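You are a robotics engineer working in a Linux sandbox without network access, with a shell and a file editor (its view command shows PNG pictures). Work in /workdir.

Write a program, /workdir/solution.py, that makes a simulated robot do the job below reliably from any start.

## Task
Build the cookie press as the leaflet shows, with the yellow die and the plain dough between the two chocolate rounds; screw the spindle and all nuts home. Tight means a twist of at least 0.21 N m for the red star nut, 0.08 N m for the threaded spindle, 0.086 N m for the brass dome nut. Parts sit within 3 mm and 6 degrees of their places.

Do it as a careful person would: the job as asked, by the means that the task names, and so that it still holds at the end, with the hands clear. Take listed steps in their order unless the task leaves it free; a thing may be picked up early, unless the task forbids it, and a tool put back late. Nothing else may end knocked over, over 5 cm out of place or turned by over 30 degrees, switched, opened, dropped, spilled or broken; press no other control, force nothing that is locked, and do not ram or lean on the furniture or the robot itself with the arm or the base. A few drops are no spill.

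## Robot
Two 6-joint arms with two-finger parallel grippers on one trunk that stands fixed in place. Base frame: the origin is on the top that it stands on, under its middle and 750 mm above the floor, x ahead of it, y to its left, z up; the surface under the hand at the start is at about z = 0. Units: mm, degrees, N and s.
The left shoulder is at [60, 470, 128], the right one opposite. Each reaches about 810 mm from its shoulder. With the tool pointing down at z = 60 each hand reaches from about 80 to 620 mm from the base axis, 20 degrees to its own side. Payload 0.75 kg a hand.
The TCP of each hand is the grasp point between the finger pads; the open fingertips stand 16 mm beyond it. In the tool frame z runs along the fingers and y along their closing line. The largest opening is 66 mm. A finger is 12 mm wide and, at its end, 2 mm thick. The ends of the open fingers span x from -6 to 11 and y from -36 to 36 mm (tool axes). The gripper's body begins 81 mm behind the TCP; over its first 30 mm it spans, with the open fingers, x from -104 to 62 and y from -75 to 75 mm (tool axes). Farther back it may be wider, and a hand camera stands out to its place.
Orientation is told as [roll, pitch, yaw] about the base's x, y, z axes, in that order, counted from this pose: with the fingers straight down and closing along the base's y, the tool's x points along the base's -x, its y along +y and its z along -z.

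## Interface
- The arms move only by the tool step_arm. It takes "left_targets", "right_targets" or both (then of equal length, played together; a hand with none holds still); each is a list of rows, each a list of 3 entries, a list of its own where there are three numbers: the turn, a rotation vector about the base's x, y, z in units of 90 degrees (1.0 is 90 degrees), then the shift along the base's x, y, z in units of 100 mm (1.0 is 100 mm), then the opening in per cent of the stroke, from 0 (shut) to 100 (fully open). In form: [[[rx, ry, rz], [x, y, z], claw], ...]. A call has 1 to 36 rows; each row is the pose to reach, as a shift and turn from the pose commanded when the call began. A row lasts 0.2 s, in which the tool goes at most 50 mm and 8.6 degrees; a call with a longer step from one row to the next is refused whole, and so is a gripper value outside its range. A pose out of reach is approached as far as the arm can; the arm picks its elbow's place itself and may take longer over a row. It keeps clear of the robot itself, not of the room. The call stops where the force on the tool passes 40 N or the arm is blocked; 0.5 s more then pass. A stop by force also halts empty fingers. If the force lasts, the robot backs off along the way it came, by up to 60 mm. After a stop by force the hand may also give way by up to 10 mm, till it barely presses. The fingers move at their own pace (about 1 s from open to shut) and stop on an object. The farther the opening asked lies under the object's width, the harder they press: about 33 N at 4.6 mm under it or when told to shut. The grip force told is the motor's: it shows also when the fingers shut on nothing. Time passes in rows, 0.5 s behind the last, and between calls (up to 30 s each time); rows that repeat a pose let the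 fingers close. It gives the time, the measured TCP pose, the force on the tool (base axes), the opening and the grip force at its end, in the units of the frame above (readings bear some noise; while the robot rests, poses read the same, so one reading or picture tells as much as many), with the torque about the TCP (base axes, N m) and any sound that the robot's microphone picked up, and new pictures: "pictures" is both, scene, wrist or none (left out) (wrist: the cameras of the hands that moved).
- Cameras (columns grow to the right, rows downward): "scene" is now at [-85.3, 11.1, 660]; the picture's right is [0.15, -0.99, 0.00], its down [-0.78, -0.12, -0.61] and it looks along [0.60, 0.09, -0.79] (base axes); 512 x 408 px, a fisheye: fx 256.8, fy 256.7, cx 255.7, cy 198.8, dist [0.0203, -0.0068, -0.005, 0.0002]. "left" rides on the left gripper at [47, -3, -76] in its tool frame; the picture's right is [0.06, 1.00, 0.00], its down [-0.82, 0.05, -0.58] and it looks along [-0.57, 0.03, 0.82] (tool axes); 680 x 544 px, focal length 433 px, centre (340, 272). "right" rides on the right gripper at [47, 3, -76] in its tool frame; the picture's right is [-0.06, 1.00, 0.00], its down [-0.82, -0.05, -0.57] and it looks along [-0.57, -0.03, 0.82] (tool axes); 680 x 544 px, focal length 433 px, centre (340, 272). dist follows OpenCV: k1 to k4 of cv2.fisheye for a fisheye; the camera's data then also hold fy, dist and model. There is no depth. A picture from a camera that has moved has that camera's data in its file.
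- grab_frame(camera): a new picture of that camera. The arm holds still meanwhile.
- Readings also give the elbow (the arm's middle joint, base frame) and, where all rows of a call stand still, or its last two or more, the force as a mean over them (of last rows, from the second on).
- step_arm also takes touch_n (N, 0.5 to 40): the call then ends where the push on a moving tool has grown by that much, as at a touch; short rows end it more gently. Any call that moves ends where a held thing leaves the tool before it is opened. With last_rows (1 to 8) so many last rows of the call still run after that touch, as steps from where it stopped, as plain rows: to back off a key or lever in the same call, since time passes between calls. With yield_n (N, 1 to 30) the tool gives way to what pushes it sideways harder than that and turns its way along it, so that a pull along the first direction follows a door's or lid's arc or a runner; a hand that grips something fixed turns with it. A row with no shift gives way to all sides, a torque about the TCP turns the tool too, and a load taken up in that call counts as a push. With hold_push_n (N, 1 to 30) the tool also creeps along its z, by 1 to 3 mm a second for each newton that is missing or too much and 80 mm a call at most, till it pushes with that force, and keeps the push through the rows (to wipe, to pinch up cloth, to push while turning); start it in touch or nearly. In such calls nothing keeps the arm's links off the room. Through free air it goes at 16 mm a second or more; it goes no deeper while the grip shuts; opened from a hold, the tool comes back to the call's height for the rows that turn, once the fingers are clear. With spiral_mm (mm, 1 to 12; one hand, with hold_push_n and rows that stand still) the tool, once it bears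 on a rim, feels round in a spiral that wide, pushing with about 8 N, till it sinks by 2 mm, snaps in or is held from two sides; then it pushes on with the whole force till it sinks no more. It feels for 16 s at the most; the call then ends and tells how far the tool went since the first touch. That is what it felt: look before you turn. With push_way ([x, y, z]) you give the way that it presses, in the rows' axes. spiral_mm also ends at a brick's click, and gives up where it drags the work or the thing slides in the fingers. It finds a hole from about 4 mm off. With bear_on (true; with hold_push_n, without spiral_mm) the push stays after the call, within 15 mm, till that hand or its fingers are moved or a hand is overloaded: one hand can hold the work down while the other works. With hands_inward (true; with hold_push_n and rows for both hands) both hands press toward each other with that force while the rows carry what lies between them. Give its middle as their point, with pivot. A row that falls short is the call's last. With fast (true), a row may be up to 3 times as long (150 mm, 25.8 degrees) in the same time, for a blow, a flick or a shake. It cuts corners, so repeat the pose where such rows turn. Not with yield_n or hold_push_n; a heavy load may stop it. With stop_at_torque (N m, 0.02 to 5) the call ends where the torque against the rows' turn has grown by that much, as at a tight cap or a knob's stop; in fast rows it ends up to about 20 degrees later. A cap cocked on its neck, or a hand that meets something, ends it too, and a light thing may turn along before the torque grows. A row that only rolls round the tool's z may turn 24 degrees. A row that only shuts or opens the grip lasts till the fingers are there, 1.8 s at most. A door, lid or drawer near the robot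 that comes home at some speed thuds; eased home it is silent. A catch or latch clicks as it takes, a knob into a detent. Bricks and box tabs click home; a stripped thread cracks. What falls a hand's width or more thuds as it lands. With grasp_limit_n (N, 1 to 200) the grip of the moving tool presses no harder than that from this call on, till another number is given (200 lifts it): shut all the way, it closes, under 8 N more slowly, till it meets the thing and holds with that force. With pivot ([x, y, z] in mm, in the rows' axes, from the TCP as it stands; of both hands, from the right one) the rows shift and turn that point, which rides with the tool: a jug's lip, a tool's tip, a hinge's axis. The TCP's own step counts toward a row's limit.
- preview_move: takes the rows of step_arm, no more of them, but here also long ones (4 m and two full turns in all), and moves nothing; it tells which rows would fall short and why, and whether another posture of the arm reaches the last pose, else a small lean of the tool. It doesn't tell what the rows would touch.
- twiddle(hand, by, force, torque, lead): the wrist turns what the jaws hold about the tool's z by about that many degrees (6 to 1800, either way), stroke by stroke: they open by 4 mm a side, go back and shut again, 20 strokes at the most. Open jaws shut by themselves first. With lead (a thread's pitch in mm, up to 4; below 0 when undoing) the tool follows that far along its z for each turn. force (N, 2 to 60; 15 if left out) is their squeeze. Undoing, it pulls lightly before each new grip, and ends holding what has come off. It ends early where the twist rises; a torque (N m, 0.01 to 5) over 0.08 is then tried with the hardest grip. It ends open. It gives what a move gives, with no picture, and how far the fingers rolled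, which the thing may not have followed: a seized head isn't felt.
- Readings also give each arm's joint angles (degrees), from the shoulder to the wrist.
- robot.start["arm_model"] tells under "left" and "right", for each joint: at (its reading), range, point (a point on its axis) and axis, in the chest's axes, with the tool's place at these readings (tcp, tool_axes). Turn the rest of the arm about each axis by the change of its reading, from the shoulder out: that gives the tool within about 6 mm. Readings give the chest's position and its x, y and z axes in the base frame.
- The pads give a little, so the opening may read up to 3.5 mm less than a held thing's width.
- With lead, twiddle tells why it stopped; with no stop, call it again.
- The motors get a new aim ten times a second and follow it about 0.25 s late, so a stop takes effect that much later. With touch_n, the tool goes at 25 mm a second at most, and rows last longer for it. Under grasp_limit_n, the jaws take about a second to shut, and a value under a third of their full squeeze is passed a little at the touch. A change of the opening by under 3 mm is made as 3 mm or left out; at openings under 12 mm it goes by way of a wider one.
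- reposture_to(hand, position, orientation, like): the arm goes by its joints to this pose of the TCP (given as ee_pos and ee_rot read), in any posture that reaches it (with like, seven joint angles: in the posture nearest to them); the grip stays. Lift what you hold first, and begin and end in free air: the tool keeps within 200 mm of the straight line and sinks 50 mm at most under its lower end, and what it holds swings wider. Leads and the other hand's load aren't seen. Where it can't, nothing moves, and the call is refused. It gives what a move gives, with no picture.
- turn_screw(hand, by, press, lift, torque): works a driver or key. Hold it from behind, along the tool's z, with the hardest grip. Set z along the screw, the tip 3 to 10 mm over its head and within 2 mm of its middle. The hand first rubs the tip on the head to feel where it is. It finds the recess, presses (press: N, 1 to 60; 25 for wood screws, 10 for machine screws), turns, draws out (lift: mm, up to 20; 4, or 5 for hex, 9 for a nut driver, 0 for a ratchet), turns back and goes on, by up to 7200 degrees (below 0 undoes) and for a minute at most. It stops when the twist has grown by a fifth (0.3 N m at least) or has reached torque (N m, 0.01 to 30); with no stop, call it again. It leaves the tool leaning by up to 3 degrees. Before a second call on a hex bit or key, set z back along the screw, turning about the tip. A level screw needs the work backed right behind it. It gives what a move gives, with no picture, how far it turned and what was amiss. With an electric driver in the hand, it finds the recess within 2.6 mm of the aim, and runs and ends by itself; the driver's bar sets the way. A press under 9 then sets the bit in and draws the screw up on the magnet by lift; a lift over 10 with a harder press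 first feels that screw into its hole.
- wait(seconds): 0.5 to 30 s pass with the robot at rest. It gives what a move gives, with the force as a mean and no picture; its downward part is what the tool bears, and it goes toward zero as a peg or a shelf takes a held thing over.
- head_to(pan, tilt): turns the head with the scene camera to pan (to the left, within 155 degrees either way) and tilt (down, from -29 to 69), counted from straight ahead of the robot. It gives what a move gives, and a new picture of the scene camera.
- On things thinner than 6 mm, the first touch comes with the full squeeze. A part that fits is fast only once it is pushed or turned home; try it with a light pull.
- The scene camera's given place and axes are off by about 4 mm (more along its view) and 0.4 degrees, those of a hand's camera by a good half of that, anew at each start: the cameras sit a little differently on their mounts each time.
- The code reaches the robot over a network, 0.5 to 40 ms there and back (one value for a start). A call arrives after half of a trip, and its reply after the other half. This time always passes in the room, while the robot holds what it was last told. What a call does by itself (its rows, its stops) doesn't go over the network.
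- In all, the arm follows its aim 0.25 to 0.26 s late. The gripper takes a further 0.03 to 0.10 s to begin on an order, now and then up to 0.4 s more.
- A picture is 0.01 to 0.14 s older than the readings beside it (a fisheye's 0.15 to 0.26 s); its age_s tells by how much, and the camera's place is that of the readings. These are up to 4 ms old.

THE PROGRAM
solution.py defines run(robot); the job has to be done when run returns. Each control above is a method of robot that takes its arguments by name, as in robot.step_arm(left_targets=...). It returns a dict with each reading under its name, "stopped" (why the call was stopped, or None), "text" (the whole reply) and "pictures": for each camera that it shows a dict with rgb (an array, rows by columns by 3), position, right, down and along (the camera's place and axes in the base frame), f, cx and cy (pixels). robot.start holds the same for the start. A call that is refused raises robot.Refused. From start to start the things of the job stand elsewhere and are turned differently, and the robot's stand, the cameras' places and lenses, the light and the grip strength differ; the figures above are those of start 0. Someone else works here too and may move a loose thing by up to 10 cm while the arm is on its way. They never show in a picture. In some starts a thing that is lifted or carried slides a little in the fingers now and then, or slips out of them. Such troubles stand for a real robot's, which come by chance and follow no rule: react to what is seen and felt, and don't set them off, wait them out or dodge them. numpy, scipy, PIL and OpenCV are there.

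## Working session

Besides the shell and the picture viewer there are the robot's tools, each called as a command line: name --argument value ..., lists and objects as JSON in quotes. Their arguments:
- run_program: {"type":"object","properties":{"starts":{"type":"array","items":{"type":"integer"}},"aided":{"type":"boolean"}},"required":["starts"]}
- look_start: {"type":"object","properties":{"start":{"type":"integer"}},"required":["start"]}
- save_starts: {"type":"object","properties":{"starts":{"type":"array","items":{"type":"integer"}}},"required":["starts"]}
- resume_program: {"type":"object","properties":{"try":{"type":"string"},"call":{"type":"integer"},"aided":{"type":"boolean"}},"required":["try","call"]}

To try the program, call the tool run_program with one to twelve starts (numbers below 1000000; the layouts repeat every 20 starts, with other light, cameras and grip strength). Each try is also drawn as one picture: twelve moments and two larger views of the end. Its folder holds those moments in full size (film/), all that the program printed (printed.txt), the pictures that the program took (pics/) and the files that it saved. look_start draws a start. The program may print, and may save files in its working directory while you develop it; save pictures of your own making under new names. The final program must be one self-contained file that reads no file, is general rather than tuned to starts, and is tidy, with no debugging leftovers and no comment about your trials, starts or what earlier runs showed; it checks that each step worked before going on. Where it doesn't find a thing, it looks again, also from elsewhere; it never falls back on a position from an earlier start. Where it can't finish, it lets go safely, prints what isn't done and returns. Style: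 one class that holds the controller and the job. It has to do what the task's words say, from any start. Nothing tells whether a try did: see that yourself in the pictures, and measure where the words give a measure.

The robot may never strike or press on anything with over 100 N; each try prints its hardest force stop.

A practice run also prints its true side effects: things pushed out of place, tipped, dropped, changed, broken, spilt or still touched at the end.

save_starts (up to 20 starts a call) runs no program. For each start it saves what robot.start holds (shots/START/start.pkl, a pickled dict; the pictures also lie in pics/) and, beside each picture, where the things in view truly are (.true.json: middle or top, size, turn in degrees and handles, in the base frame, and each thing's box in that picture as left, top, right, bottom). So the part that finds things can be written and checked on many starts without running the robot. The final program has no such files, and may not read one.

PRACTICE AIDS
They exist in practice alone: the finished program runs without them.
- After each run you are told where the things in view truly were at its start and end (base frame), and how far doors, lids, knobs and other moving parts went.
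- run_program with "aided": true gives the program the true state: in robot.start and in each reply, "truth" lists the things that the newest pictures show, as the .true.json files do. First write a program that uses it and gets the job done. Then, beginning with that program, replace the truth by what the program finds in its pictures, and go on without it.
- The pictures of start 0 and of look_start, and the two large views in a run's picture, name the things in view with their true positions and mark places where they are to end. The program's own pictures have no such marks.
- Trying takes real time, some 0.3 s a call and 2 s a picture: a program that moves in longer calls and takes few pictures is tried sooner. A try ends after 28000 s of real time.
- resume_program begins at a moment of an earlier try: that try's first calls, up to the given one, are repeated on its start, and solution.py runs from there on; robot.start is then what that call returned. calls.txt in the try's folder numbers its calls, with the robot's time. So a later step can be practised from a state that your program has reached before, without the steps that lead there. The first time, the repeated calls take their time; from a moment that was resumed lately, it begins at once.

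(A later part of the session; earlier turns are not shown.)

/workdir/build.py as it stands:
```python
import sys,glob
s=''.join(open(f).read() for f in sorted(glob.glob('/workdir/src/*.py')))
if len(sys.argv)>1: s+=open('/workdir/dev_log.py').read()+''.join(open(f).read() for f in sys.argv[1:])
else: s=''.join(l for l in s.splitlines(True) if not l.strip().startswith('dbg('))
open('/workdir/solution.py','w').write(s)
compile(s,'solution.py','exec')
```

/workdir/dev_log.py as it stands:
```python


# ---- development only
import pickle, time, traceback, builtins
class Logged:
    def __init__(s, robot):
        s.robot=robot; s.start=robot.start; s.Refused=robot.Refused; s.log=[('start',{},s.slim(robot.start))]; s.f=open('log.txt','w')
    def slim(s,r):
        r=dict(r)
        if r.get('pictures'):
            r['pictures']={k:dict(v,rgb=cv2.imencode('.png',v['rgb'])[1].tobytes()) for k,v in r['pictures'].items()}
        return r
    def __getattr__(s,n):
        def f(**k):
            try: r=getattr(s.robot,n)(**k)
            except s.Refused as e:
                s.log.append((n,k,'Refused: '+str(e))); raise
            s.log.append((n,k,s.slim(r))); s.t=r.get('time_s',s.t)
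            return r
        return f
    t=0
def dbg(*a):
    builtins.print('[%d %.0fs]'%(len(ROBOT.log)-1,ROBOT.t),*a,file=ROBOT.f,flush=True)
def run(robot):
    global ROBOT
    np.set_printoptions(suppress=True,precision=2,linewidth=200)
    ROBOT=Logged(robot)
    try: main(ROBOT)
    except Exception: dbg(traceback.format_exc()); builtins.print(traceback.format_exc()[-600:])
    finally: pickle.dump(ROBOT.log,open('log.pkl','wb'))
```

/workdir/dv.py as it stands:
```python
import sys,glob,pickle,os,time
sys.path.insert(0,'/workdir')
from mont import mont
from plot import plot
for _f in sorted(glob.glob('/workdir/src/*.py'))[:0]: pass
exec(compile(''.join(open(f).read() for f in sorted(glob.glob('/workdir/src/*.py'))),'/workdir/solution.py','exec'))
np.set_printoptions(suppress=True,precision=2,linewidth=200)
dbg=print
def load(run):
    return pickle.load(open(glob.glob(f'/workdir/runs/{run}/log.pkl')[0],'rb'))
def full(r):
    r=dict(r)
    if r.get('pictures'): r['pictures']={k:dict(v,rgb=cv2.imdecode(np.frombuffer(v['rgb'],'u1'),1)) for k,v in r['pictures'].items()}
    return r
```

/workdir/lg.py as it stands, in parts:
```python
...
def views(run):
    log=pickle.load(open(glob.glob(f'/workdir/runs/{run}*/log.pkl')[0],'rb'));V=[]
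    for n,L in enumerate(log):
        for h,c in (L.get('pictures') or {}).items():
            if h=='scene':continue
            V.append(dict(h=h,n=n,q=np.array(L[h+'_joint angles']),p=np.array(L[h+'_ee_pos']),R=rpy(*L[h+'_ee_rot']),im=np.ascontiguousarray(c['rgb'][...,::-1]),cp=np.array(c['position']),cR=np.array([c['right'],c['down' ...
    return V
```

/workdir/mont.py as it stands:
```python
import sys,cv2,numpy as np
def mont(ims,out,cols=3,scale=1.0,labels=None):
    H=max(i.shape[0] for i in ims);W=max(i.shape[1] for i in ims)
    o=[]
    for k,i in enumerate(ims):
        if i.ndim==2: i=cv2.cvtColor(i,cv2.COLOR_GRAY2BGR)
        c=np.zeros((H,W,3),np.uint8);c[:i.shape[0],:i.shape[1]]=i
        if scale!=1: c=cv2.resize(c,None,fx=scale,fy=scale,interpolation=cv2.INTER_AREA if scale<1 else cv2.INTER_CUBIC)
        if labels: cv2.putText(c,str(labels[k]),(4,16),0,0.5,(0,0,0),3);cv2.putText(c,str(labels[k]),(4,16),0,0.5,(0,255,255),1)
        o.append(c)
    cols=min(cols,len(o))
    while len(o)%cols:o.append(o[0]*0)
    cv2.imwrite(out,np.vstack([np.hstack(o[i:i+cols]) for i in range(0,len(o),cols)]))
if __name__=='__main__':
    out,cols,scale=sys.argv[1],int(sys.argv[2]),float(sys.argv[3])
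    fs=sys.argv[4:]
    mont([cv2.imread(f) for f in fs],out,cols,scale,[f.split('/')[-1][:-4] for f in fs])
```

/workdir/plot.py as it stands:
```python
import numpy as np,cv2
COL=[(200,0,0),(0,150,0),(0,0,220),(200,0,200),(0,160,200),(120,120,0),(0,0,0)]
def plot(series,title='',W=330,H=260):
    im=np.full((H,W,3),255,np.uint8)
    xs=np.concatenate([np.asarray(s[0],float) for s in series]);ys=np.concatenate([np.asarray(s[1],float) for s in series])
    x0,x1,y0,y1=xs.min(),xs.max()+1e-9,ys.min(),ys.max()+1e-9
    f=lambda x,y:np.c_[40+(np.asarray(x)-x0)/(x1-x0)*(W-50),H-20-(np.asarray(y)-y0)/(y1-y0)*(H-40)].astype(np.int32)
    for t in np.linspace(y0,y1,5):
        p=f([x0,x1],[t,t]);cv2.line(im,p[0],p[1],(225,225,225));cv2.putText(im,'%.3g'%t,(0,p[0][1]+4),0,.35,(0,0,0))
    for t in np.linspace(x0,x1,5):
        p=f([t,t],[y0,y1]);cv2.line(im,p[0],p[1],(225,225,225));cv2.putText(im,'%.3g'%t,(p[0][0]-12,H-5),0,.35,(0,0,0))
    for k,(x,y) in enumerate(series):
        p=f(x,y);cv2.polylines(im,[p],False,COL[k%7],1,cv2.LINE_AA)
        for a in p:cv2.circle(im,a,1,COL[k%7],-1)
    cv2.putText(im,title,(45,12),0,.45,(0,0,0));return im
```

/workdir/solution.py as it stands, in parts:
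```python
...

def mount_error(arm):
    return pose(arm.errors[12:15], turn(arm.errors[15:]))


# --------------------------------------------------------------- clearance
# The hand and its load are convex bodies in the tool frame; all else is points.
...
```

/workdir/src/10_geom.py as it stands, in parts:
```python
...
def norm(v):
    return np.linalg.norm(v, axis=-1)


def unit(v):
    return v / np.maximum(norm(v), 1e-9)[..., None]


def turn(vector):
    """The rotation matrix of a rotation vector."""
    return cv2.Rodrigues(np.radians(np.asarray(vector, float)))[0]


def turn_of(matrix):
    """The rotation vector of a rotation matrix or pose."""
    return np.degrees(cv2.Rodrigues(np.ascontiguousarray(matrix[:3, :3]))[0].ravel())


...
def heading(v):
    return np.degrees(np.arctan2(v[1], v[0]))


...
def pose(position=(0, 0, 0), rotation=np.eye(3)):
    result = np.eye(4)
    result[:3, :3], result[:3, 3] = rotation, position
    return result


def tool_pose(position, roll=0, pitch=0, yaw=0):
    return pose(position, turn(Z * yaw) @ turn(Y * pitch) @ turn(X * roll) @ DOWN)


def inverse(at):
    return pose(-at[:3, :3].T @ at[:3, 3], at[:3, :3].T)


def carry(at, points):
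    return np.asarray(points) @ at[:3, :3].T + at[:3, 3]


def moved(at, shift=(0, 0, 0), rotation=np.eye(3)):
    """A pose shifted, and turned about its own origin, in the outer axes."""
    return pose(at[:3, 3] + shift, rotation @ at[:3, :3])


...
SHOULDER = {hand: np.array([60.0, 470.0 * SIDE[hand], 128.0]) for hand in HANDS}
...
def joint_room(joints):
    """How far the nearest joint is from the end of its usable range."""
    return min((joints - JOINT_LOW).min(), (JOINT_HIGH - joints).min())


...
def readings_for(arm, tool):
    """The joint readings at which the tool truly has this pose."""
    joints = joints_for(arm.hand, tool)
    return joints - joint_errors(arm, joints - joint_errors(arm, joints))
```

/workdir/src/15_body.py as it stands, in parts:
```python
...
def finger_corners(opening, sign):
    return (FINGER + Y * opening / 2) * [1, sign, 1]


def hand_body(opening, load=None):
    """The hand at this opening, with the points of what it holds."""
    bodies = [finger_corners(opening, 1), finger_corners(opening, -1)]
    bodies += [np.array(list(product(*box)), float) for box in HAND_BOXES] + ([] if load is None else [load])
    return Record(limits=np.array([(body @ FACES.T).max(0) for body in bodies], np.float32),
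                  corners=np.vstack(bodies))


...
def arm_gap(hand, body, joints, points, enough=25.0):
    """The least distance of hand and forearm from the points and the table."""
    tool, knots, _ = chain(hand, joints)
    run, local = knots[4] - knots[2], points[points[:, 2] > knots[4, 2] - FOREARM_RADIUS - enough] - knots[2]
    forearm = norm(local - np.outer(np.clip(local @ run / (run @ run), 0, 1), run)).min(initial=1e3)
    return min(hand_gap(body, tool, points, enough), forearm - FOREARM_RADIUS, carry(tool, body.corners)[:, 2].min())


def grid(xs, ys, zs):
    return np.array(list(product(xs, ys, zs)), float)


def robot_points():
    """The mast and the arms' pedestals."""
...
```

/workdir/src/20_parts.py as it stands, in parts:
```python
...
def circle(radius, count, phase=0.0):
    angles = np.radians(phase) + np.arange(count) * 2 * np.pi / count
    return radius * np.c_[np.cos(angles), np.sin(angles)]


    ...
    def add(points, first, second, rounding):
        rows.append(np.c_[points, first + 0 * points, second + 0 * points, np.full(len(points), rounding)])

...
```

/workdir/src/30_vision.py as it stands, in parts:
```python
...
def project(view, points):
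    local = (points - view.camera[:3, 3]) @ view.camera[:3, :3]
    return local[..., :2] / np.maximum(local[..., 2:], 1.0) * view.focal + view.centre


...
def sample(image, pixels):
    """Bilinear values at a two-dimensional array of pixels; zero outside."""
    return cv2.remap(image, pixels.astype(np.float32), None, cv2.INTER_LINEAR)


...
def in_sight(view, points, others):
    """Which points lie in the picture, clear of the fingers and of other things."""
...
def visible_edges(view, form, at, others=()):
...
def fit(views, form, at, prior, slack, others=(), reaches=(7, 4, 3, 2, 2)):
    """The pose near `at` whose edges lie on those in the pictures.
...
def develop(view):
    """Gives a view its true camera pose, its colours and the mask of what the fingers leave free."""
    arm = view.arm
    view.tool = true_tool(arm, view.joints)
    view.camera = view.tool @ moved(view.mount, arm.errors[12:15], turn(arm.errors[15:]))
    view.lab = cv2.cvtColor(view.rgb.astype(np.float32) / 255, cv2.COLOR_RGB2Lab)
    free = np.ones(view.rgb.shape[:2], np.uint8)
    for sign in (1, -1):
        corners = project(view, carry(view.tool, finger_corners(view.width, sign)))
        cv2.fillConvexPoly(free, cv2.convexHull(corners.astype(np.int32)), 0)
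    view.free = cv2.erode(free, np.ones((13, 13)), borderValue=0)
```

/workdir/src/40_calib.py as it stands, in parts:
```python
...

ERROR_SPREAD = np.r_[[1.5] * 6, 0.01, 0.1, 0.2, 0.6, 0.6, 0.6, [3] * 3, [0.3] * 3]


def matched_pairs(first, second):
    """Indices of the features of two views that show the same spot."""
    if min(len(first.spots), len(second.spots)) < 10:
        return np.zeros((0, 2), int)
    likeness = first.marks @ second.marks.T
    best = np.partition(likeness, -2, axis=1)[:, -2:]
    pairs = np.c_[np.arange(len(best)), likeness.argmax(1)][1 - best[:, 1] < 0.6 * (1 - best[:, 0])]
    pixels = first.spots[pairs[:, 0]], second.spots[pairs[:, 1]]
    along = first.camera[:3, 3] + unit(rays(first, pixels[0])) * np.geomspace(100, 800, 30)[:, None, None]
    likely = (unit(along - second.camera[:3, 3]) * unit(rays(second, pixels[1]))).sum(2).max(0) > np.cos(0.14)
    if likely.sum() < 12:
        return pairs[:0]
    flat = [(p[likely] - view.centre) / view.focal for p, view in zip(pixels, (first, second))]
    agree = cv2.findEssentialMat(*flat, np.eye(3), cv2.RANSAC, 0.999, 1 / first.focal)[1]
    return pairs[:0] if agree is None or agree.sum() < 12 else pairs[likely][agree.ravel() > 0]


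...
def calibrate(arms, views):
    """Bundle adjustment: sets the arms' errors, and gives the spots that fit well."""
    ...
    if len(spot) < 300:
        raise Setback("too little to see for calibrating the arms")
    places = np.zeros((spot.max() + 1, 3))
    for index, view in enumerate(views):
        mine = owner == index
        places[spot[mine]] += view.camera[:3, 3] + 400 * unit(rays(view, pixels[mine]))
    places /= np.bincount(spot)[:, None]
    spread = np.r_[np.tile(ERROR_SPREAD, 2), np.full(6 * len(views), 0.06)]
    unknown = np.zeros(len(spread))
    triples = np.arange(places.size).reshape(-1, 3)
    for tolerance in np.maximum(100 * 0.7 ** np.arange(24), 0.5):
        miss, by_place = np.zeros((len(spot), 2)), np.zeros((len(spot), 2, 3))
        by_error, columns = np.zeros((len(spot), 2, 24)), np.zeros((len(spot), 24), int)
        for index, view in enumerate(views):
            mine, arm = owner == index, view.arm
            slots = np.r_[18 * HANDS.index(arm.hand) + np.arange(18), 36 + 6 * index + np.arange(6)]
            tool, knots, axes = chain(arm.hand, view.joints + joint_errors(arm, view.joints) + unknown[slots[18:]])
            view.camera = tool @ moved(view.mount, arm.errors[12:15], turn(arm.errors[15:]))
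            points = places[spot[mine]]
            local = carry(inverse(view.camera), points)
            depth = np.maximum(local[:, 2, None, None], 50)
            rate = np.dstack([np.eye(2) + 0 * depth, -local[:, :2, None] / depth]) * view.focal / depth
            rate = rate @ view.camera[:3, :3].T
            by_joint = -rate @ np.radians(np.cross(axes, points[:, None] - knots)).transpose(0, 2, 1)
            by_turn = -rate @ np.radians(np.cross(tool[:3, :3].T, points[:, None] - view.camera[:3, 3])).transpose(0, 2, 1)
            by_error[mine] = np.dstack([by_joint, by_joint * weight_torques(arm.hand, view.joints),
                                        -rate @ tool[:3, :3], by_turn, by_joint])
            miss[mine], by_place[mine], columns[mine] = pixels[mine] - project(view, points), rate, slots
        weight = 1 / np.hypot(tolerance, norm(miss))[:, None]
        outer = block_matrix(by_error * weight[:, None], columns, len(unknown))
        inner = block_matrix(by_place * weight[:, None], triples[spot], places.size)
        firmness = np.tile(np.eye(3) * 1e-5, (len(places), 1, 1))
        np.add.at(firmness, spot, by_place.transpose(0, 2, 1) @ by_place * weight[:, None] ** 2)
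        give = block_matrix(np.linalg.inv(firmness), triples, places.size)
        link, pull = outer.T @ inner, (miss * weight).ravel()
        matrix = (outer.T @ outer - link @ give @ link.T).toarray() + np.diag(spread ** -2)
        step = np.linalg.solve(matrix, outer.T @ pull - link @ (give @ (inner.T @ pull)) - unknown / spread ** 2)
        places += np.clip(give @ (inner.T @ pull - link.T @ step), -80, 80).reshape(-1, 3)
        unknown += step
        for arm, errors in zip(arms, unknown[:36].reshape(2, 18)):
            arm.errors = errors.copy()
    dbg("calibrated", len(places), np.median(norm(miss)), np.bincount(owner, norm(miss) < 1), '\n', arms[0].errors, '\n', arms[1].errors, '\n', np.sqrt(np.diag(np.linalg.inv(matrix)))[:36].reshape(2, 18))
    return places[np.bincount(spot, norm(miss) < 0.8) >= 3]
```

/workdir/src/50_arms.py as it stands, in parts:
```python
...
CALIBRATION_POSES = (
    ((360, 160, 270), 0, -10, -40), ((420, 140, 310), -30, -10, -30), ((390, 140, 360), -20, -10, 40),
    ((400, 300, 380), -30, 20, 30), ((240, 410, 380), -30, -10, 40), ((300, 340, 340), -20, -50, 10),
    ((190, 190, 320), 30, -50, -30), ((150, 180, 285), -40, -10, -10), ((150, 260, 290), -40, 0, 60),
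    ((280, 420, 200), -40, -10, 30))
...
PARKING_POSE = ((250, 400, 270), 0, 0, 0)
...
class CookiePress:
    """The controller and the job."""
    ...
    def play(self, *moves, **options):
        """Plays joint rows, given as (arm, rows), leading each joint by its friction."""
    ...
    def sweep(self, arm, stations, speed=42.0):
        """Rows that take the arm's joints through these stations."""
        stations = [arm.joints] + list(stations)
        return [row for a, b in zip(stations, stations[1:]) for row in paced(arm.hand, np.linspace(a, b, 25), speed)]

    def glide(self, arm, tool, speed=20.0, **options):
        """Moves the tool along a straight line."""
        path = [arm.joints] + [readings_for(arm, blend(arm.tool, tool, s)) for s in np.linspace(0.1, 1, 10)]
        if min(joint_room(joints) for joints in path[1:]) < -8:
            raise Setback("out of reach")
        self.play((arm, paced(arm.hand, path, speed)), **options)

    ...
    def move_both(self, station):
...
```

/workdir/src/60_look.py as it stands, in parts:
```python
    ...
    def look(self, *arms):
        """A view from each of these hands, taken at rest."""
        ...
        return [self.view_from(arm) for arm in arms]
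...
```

```bash
cd /workdir && sed -i 's/ERROR_SPREAD = np.r_\[\[1.5\] \* 6, 0.01, 0.1, 0.2, 0.6, 0.6, 0.6, \[3\] \* 3, \[0.3\] \* 3\]/ERROR_SPREAD = np.array([1.5, 1, 1, 3, 3, 3, 0.01, 0.05, 0.15, 0.5, 0.5, 0.3, 3, 2, 4, 0.2, 0.2, 0.2])/' src/40_calib.py && cat >> dv.py <<'E'
def cal(n):
    V,P,T=pickle.load(open(f'/tmp/cal{n}.pkl','rb'))
    for v in V: develop(v)
    return V,P,T
NS=(1,2,4,5,7,8,9,14,15,16)
E
cp /tmp/a.py exp/mkcal.py; cat > /tmp/a.py <<'E'
from dv import *
ims=[];lab=[]
for n in NS[:8]:
    V,P,T=cal(n)
    for h in(0,1):
        im=np.percentile([v.rgb for v in V[h::2]],80,axis=0).astype('u1')[...,::-1];v=V[h]
        print(n,h,v.mount[:3,3],(inverse(v.tool)@v.camera)[:3,3],turn_of(inverse(v.tool)@v.camera),v.width)
        for s in(-1,1):
            p=project(v,carry(v.tool,finger_corners(66,s)));c=p[:4].mean(0);k=3;S=230
            o=cv2.warpAffine(np.ascontiguousarray(im),np.c_[k*np.eye(2),S/2-k*c],(S,S),flags=cv2.INTER_CUBIC);o=(255*(o/255)**.6).astype('u1')
            for q in p: cv2.circle(o,((S/2+(q-c)*k)*16).astype(int),20,(0,0,255),-1,cv2.LINE_AA,4)
            ims.append(o);lab.append(f'{n} {h} {c.round()}')
mont(ims,'v/a.png',8,1,lab)
E
./py /tmp/a.py
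```

```text
1 0 [ 47.78  -2.64 -76.31] [ 48.73  -4.62 -77.11] [-28.33 -26.49  83.54] 66.0
1 1 [ 47.52   4.06 -75.33] [ 47.58   3.73 -78.53] [-26.76 -28.78  90.01] 66.0
2 0 [ 48.24  -2.83 -76.7 ] [ 48.48  -3.32 -76.44] [-28.01 -26.61  83.59] 66.1
2 1 [ 47.69   3.48 -75.25] [ 45.87   5.61 -76.41] [-26.79 -28.48  90.19] 66.1
4 0 [ 47.17  -4.17 -76.2 ] [ 48.72  -3.26 -79.12] [-28.16 -26.57  83.67] 66.1
4 1 [ 47.58   2.88 -75.63] [ 43.49   1.16 -69.38] [-26.88 -28.63  90.15] 66.1
5 0 [ 47.53  -3.57 -76.26] [ 46.57  -3.78 -72.88] [-28.33 -26.41  83.76] 66.0
5 1 [ 47.69   3.02 -75.65] [ 49.46   1.43 -76.96] [-26.96 -28.52  90.58] 66.0
7 0 [ 46.16  -2.5  -75.84] [ 43.09  -1.5  -69.98] [-28.14 -26.4   83.65] 66.0
7 1 [ 46.51   2.85 -75.26] [ 45.1    3.57 -75.28] [-27.02 -28.45  90.25] 66.0
8 0 [ 46.37  -2.65 -75.75] [ 45.23  -3.04 -77.97] [-28.16 -26.65  83.47] 66.0
8 1 [ 46.48   1.96 -75.29] [ 47.02   2.26 -73.44] [-27.09 -28.58  90.15] 66.0
9 0 [ 46.7   -3.84 -75.69] [ 45.84  -4.63 -73.31] [-28.1  -26.47  83.65] 66.0
9 1 [ 47.52   2.05 -75.35] [ 48.75   1.42 -78.48] [-26.74 -28.68  90.14] 66.0
14 0 [ 47.9   -2.89 -76.3 ] [ 49.74  -3.58 -75.97] [-28.21 -26.35  83.7 ] 65.9
14 1 [ 47.91   3.21 -75.59] [ 45.26   1.16 -70.37] [-26.86 -28.54  90.1 ] 65.9
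```

View /workdir/v/a.png

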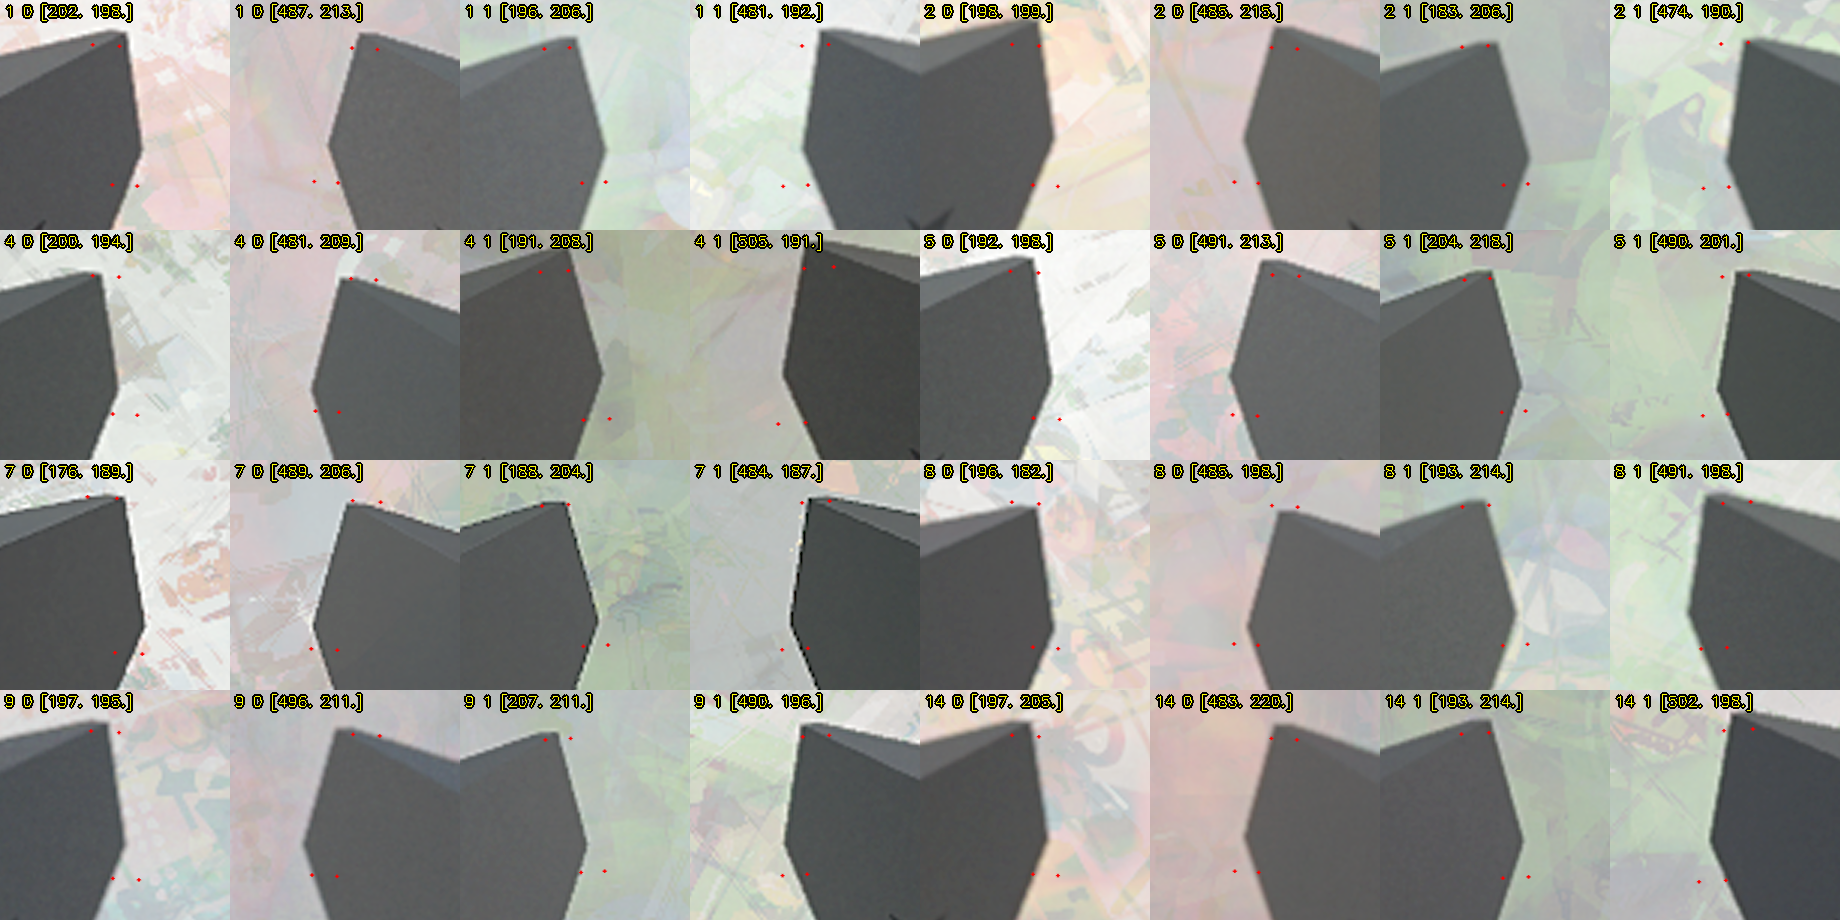

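```bash
cd /workdir && cat > /tmp/a.py <<'E'
from dv import *
from scipy.optimize import least_squares
obs=[]
def lines(g,s):
    xa,xb,y,xc,xd,yd=g
    L=np.array([[(xa,y,16),(xb,y,16)],[(xb,y,16),(xc,y,-4)],[(xa,y+2,16),(xd,yd,-4)]])*[1,s,1];return L
g=np.array([8.3,-1.3,33,-8,13,41])
for n in NS:
    V,P,T=cal(n)
    for h in(0,1):
        v=V[h];w=Record(camera=inverse(v.tool)@v.camera,focal=v.focal,centre=v.centre,lab=np.mean([x.lab for x in V[h:20:2]],0))
        for s in(-1,1):
            for k,(a,b) in enumerate(lines(g,s)):
                p=project(w,a+np.linspace(.2,.8,6)[:,None]*(b-a));nn=unit(p[-1]-p[0])[::-1]*[1,-1];st=np.arange(-12,12.1,.25)
                val=sample(w.lab[...,0],p[:,None]+nn*st[:,None]);d=abs(val[:,4:]-val[:,:-4])**4;e=(d*st[2:-2]).sum(1)/d.sum(1)
                obs.append((w,s,k,p+nn*e[:,None],NS.index(n)*2+h))
def res(x):
    r=[]
    for w,s,k,p,i in obs:
        a,b=project(w,lines(x[:6],s)[k]+x[6+3*i:9+3*i]);r.append((p-a)@(unit(b-a)[::-1]*[1,-1]))
    return np.r_[np.concatenate(r)/.3,x[6:]/.5,(x[5]-41)*.1]
r=least_squares(res,np.r_[g,np.zeros(60)],loss='soft_l1');print(r.x[:6]);print(r.x[6:].reshape(-1,6),r.x[6:].reshape(-1,6).mean(0),r.x[6:].reshape(-1,6).std(0));print(np.abs(r.fun[:-61]).reshape(-1,3,6).mean((0))*.3)
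E
./py /tmp/a.py
```

```text
[ 8.62 -1.23 32.99 -4.66 12.23 45.39]
[[ 0.19  0.52  0.73  0.5   1.06 -0.52]
 [ 0.91 -0.08  0.67 -0.04  1.23 -1.05]
 [-0.36 -1.11 -0.56  0.57  0.11  1.08]
 [-0.15 -0.59  1.43  0.12  0.53 -0.8 ]
 [-1.33  0.01  1.32 -0.17  0.16 -0.51]
 [-0.61  0.2  -1.03 -0.87 -0.75  1.68]
 [-0.57 -1.11  0.96  0.4  -0.44 -0.75]
 [ 0.64 -0.24 -0.48  0.31  0.38  0.21]
 [ 0.46 -0.69 -0.82  0.92 -0.3  -0.86]
 [-1.14  0.58  1.29 -1.13  0.36  1.09]] [-0.19 -0.25  0.35  0.06  0.23 -0.04] [0.71 0.58 0.92 0.61 0.6  0.94]
[[0.27 0.27 0.27 0.3  0.27 0.29]
 [0.1  0.12 0.19 0.25 0.33 0.33]
 [0.45 0.44 0.47 0.49 0.48 0.53]]
```

```bash
cd /workdir && sed -i 's/xa,xb,y,xc,xd,yd=g/xa,xb,y,xc,xd,th=g;yd=43/; s/(xa,y+2,16)/(xa,y+2,16)/; s/(xb,y,16)\],\[(xb,y,16),(xc,y,-4)/(xb,y+th-41,16)],[(xb,y+th-41,16),(xc,y+th-41,-4)/' /tmp/a.py && ./py /tmp/a.py | (head -1; tail -3)
python - <<'E'
s=open('/workdir/src/40_calib.py').read()
s=s.replace("0.3, 3, 2, 4, 0.2, 0.2, 0.2])","""0.3, 0.15, 0.15, 0.2, 0.2, 0.2, 0.2])
FINGERTIP_EDGES = np.array([[(8.6, 33, 16), (-1.2, 33, 16)], [(-1.2, 33, 16), (-4.7, 33, -4)],
                            [(8.6, 35, 16), (12.9, 43, -4)]])""")
s=s.replace('''def matched_pairs''','''def mount_shift(views):
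    """How far a hand's camera sits from its given place, told by the open fingertips."""
    rows = []
    for start, end in np.vstack([FINGERTIP_EDGES, FINGERTIP_EDGES * [1, -1, 1]]):
        across = unit(np.cross(end - start, views[0].mount[:3, 3] - start))
        facing = unit(np.cross(across, end - start))
        rows += [np.r_[point, facing, unit(across - facing), 0] for point in np.linspace(start, end, 12)[2:-2]]
    tips = Record(solids=[], edges=np.array(rows), flanks=np.zeros((0, 4)), colour="black")
    blur = Record(camera=np.mean([v.mount for v in views], 0), lab=np.mean([v.lab for v in views], 0),
                  focal=views[0].focal, centre=views[0].centre, free=np.ones_like(views[0].free))
    return -fit([blur], tips, pose(), pose(), [9, 9, 9, 0.01, 0.01, 0.01], reaches=(30, 16, 8, 4, 2, 2))[:3, 3]


def matched_pairs''',1)
s=s.replace('''    unknown = np.zeros(len(spread))
''','''    for arm in arms:
        arm.errors[12:15] = mount_shift([view for view in views if view.arm is arm])
    expected = np.r_[arms[0].errors, arms[1].errors, np.zeros(6 * len(views))]
    unknown = expected.copy()
''')
s=s.replace("- unknown / spread ** 2)","- (unknown - expected) / spread ** 2)")
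s=s.replace("tool @ moved(view.mount, arm.errors[12:15], turn(arm.errors[15:]))","tool @ mount_error(arm) @ view.mount")
s=s.replace("points[:, None] - view.camera[:3, 3])).transpose","points[:, None] - tool[:3, 3])).transpose")
open('/workdir/src/40_calib.py','w').write(s)
s=open('/workdir/src/30_vision.py').read()
s=s.replace("view.tool @ moved(view.mount, arm.errors[12:15], turn(arm.errors[15:]))","view.tool @ mount_error(arm) @ view.mount")
open('/workdir/src/30_vision.py','w').write(s)
open('/workdir/src/10_geom.py','a').write('''def mount_error(arm):
    return pose(arm.errors[12:15], turn(arm.errors[15:]))


''')
E
./py -u exp/mkcal.py 2>&1 | tail -14
cat > /tmp/a.py <<'E'
from dv import *
V,P,T=cal(2)
mont([v.rgb[...,::-1] for v in V[20::2]+V[21::2]],'v/a.png',4,.7)
E
./py /tmp/a.py
```

```text
[ 8.66 -1.18 32.97 -4.61 12.87 40.99]
 [0.05 0.08 0.36 0.04 0.06 0.21 0.01 0.01 0.09 0.11 0.18 0.29 0.14 0.14 0.18 0.05 0.05 0.2 ]]
14 6.7566564083099365 910
calibrated 843 0.23209173335149805 [144. 366.  98. 330. 237. 153. 157. 205. 180.  84. 180. 135. 213. 143. 106. 326.  84. 102. 148. 108.] 
 [ 1.82 -0.03 -0.04 -4.11  1.81 -0.53  0.   -0.   -0.09 -0.11 -0.51 -0.01  0.72  0.42 -2.33  0.06  0.33 -0.  ] 
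 [-0.29 -0.15  0.06  1.75 -0.44 -2.53  0.   -0.   -0.02 -0.13 -0.06  0.    1.01 -0.61 -2.11 -0.07 -0.01 -0.01] 
 [[0.06 0.08 0.36 0.04 0.06 0.21 0.01 0.01 0.1  0.11 0.18 0.29 0.14 0.14 0.19 0.05 0.05 0.2 ]
 [0.05 0.09 0.36 0.04 0.07 0.21 0.01 0.01 0.1  0.11 0.19 0.29 0.14 0.14 0.19 0.05 0.05 0.2 ]]
15 5.261021137237549 713
calibrated 930 0.23350451252919596 [223. 382. 165. 335. 298. 159. 190. 152. 215.  10. 208. 122. 286. 222. 169. 337. 159. 142. 142.  53.] 
 [-0.24  0.39 -0.92  0.26 -1.2  -0.74  0.    0.01 -0.03  0.18  0.1   0.04 -0.09  0.41  1.25  0.03  0.05 -0.  ] 
 [ 1.32  0.37  0.05 -3.95 -1.92  1.25  0.   -0.01 -0.02 -0.24 -0.5  -0.02 -1.75 -1.35 -0.33  0.15  0.03  0.01] 
 [[0.05 0.07 0.35 0.04 0.06 0.21 0.01 0.01 0.09 0.1  0.17 0.29 0.14 0.14 0.19 0.05 0.05 0.2 ]
 [0.05 0.09 0.36 0.04 0.07 0.21 0.01 0.01 0.1  0.11 0.19 0.29 0.14 0.14 0.19 0.05 0.05 0.2 ]]
16 5.12333083152771 770
```

View /workdir/v/a.png

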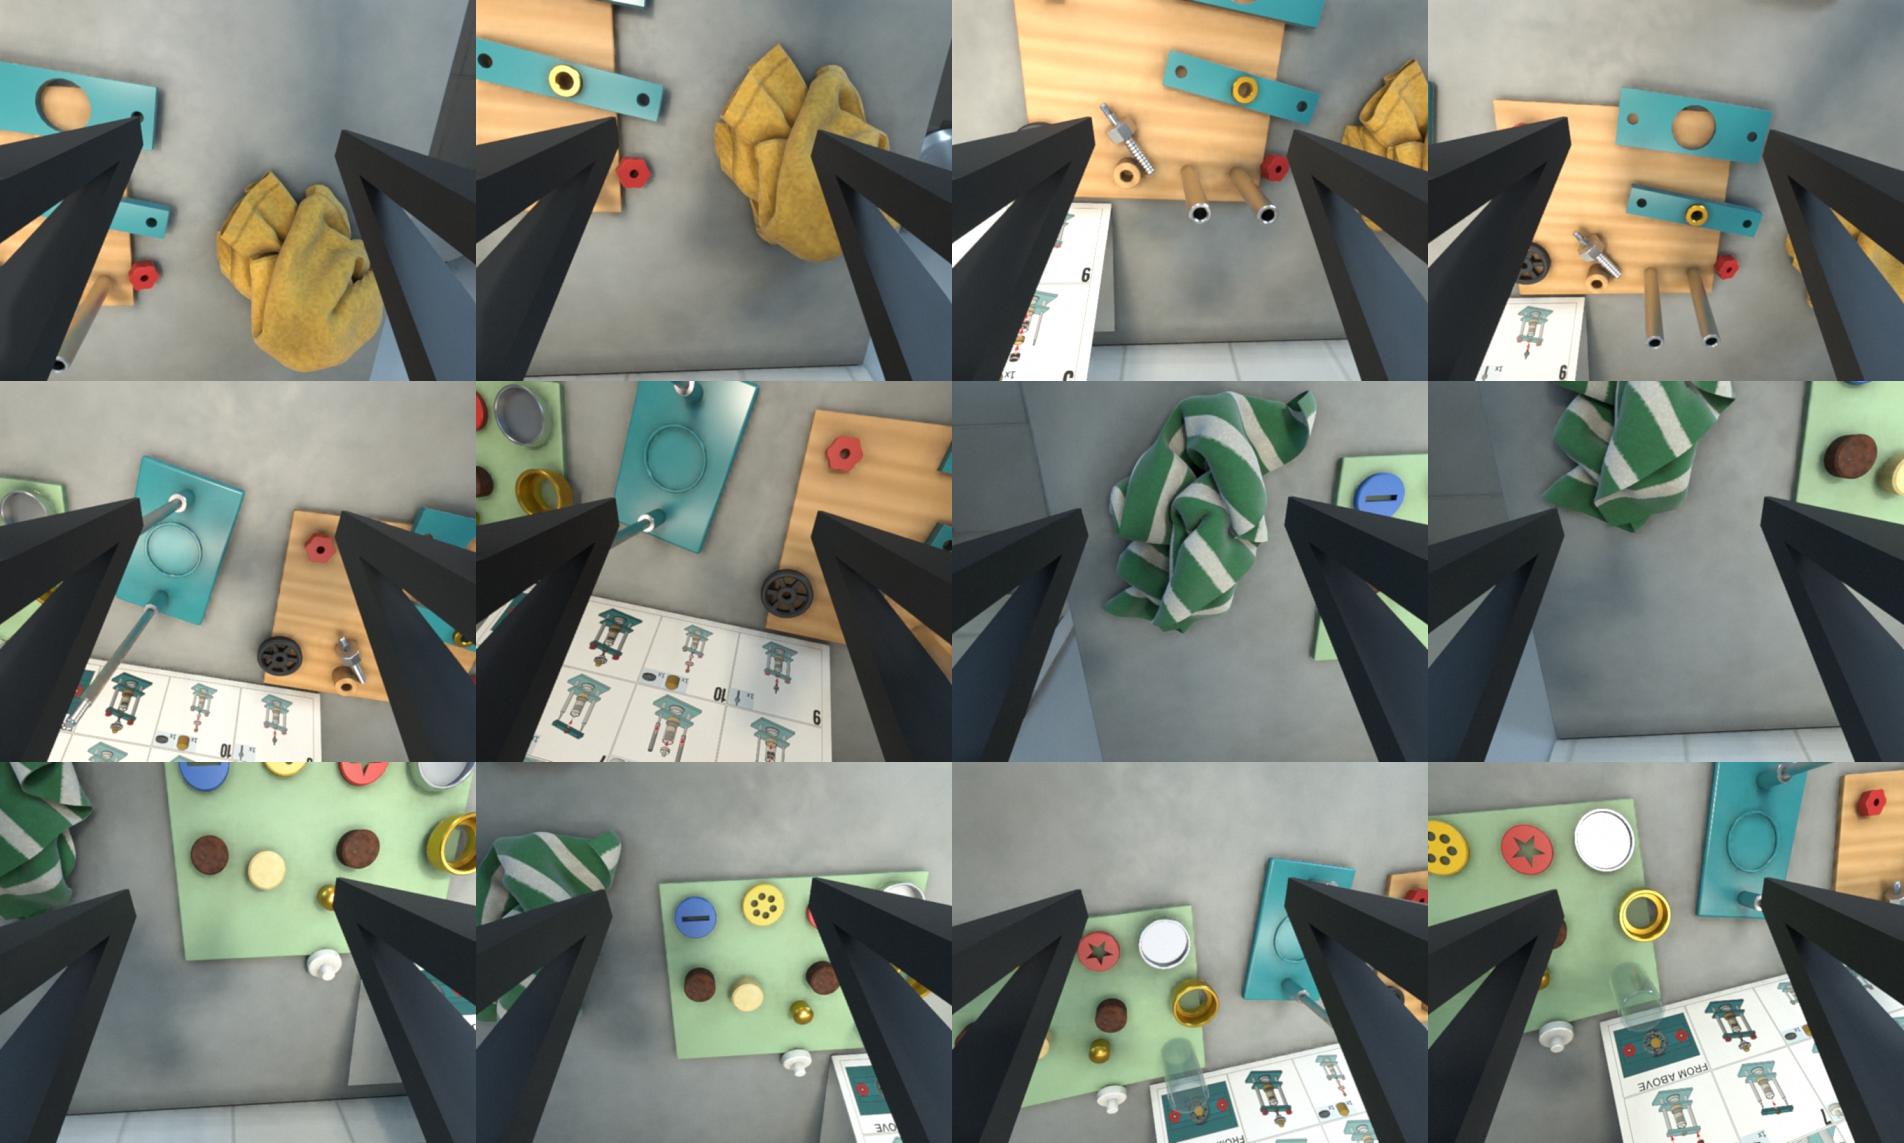

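```bash
cd /workdir && cat >> dv.py <<'E'
def crop(v,c,mm,S=300,items=(),others=()):
    c=np.asarray(c,float);p=project(v,c);k=S/(mm*v.focal/carry(inverse(v.camera),c)[2])
    im=cv2.warpAffine(np.ascontiguousarray(v.rgb[...,::-1]),np.c_[-k*np.eye(2),S/2+k*p],(S,S),flags=cv2.INTER_CUBIC)
    for form,at in items:
        e=visible_edges(v,form,at,[o for o in list(items)+list(others) if o[1] is not at])
        for q,o in zip(S/2-(e.pixels-p)*k,e.outline): cv2.circle(im,(q*16).astype(int),12,(255,0,255) if o else (0,0,255),-1,cv2.LINE_AA,4)
    return im
def nearest(V,c,r=15):
    c=np.asarray(c,float);pts=c+grid((-r,r),(-r,r),(0,))
    return sorted([v for v in V if in_sight(v,pts,()).all()],key=lambda v:norm(v.camera[:3,3]-c))
E
cat > /tmp/a.py <<'E'
from dv import *
ims=[];lab=[]
for n in NS:
    V,P,T=cal(n)
    for t in T:
        if 'spindle' in t['name'] or 'dome' in t['name']:
            print(n,{k:v for k,v in t.items() if k!='box'})
            for v in nearest(V,t['centre'])[:(4 if n==7 else 2) if 'spin' in t['name'] else 1]: ims.append(crop(v,t['centre'],120 if 'spin' in t['name'] else 50,270));lab.append(n)
print(set(t['name'] for t in T))
mont(ims[:28],'v/a.png',7,1,lab)
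E
./py /tmp/a.py
```

```text
{'drip dish', 'brass die cup', 'white piston', 'red star nut', 'clear press barrel', 'cookie press base', 'spacer tube', 'press bridge', 'cradle plate', 'plain dough round', 'chocolate dough round', 'yellow flower die', 'black hand grip'}Traceback (most recent call last):
  File "/tmp/a.py", line 10, in <module>
    mont(ims[:28],'v/a.png',7,1,lab)
    ~~~~^^^^^^^^^^^^^^^^^^^^^^^^^^^^
  File "/workdir/mont.py", line 3, in mont
    H=max(i.shape[0] for i in ims);W=max(i.shape[1] for i in ims)
ValueError: max() iterable argument is empty
```

View /workdir/v/a.png

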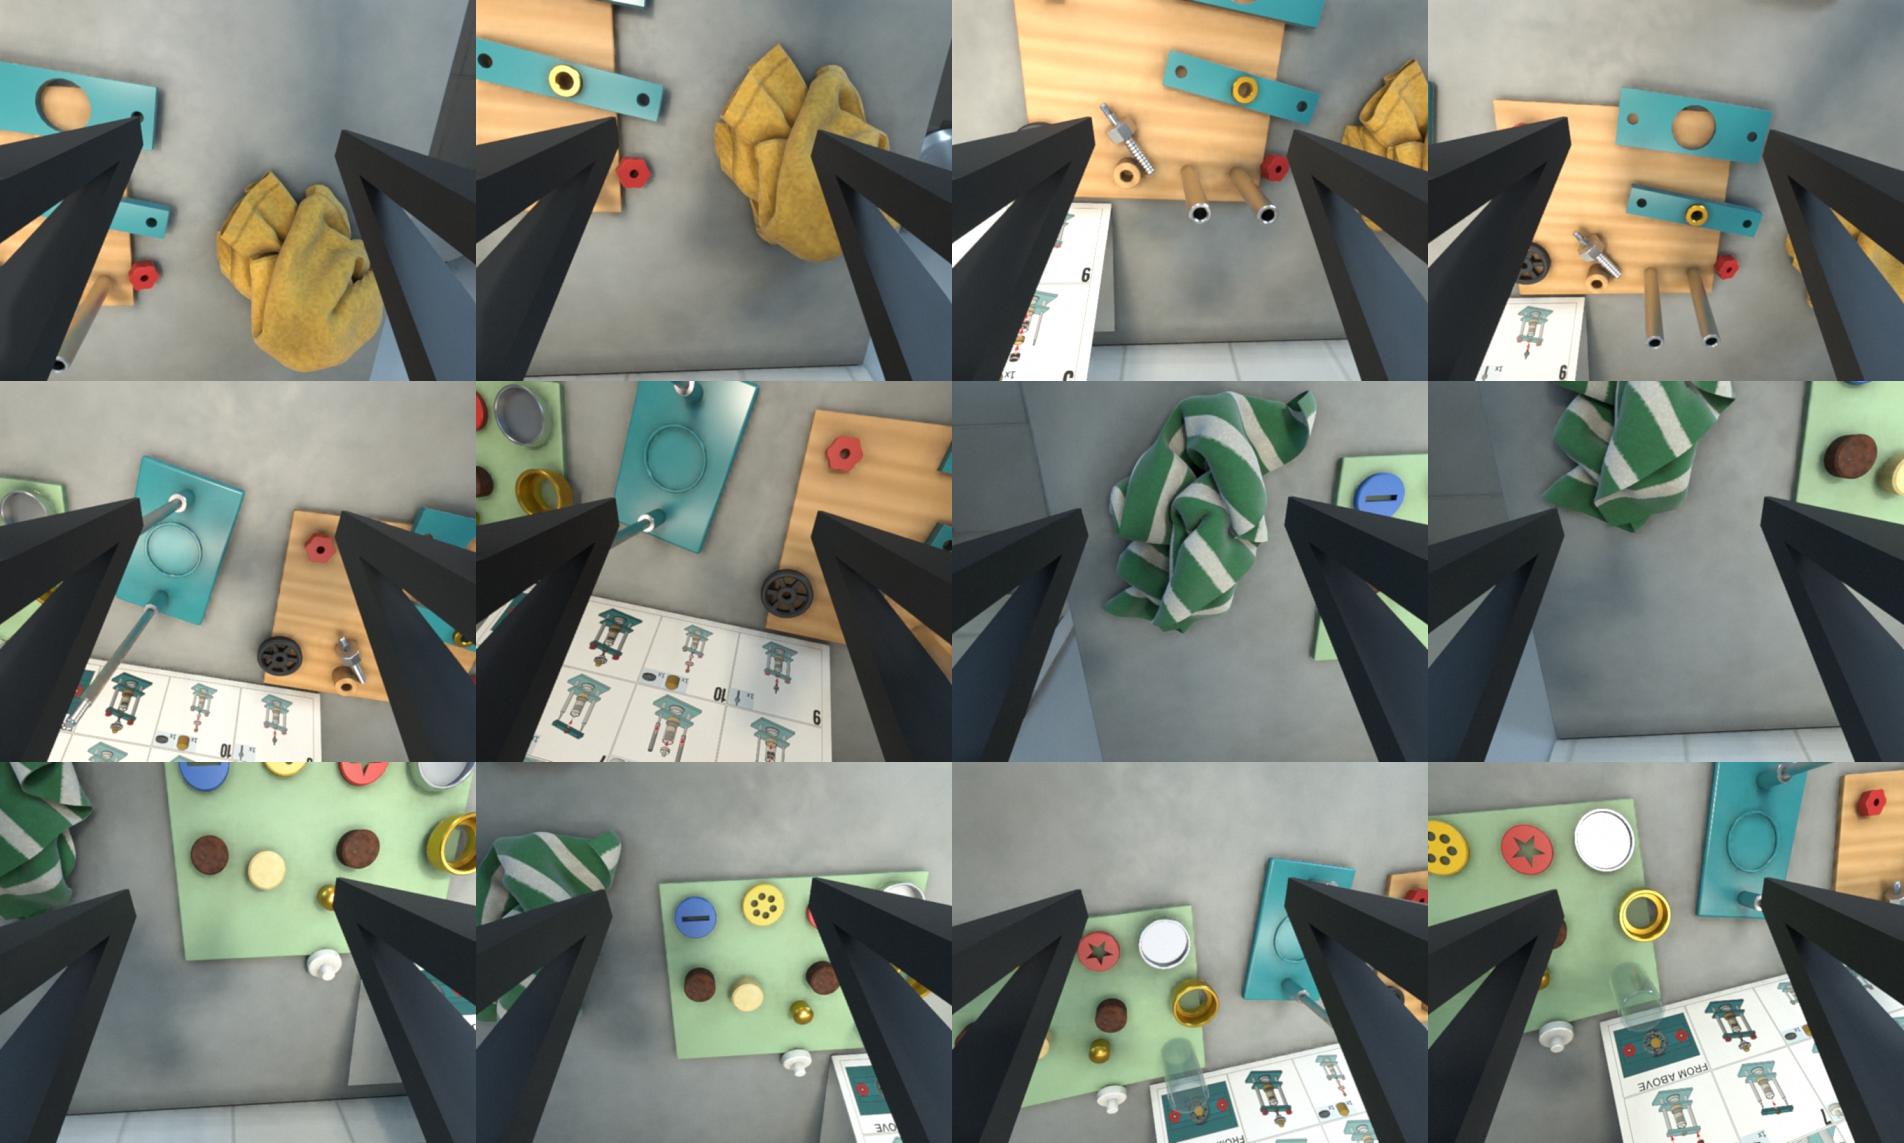

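```bash
cd /workdir && cat >> dv.py <<'E'
SPIN={1:(382,225,23,115),2:(446,281,23,32),4:(357,328,22,90),7:(430,330,53,-90),16:(456,509,12,89),0:(398,506,12,0)}
DOME={1:(452,-341,21),2:(442,-211,21),5:(407,-163,21),16:(471,-241,21)}
E
cat > exp/close.py <<'E'
def main(robot):
    s=CookiePress(robot)
    s.play(*[(a,s.sweep(a,[a.joints+[0,-7,0,0,7,0]])) for a in s.arms])
    V=[]
    for st in CALIBRATION_POSES:
        s.move_both(st);V+=s.look(*s.arms)
    calibrate(s.arms,V)
    s.move_both(PARKING_POSE)
    T={}
    for t in robot.start['truth']: T.setdefault(t['name'],t)
    pts=np.vstack([carry(pose(t['centre'],turn(Z*t['yaw'])),grid(*[np.linspace(-d/2,d/2,int(d/10)+2) for d in t['size']])) for t in robot.start['truth']]+[robot_points()]+[grid([470+z*.58],range(-200,380,15),[z]) for z in range(0,300,15)])
    n7=abs(T['cookie press base']['centre'][0]-266)<3
    if not n7: pts[-20*39:,0]+=55
    b=T['cookie press base'];B=pose(np.multiply(b['centre'],[1,1,0]),turn(Z*b['yaw']))
    jobs=[(s.left,c) for c in [(430,330,60) if n7 else (456,509,12),T['red star nut']['centre'],T['black hand grip']['centre'],T['press bridge']['centre'],T['cradle plate']['centre'],np.add(T['spacer tube']['centre'],[0,0,40]),carry(B,[62,0,185]),carry(B,[0,0,20])]]
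    jobs+=[(s.right,T[k]['centre']) for k in('drip dish','brass die cup','yellow flower die','clear press barrel','white piston')]+[(s.right,(471,-241,21))]*(not n7)
    if n7: pts=np.vstack([pts,grid([430],[330],range(10,100,10))])
    body=hand_body(66)
    for a,c in jobs:
        for pitch,yaw in((10,0),(-25,-55),(-35,50)):
            best=None
            for d in range(30,220,15):
              for dy in(0,-20,20,-40,40):
                G=tool_pose(c,0,pitch,yaw+dy+heading(c-SHOULDER[a.hand]))@pose(np.array([.55,0,-.83])*d);q=readings_for(a,G)
                if best is None and joint_room(q)>0 and arm_gap(a.hand,body,q,pts,40)>20:
                    up=readings_for(a,moved(G,[-20,0,max(0,250-G[2,3])]));up0=readings_for(a,moved(a.tool,[-20,0,max(0,250-a.tool[2,3])]))
                    for st in([q],[up0,q],[up0,up,q]):
                        if best is None and min(joint_room(x) for x in st)>0 and all(arm_gap(a.hand,body,x,pts)>16 for u,w in zip([a.joints]+st,st) for x in np.linspace(u,w,25)[1:]): best=st
            if best: s.play((a,s.sweep(a,best)));s.look(a)
            dbg(c,best is not None and a.tool[:3,3])
        if a is s.left and c is jobs[7][1]:
            s.glide(a,moved(a.tool,[0,40,max(0,250-a.tool[2,3])]));s.move_both(PARKING_POSE)
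E
python build.py exp/close.py
```

```text
(no output)
```

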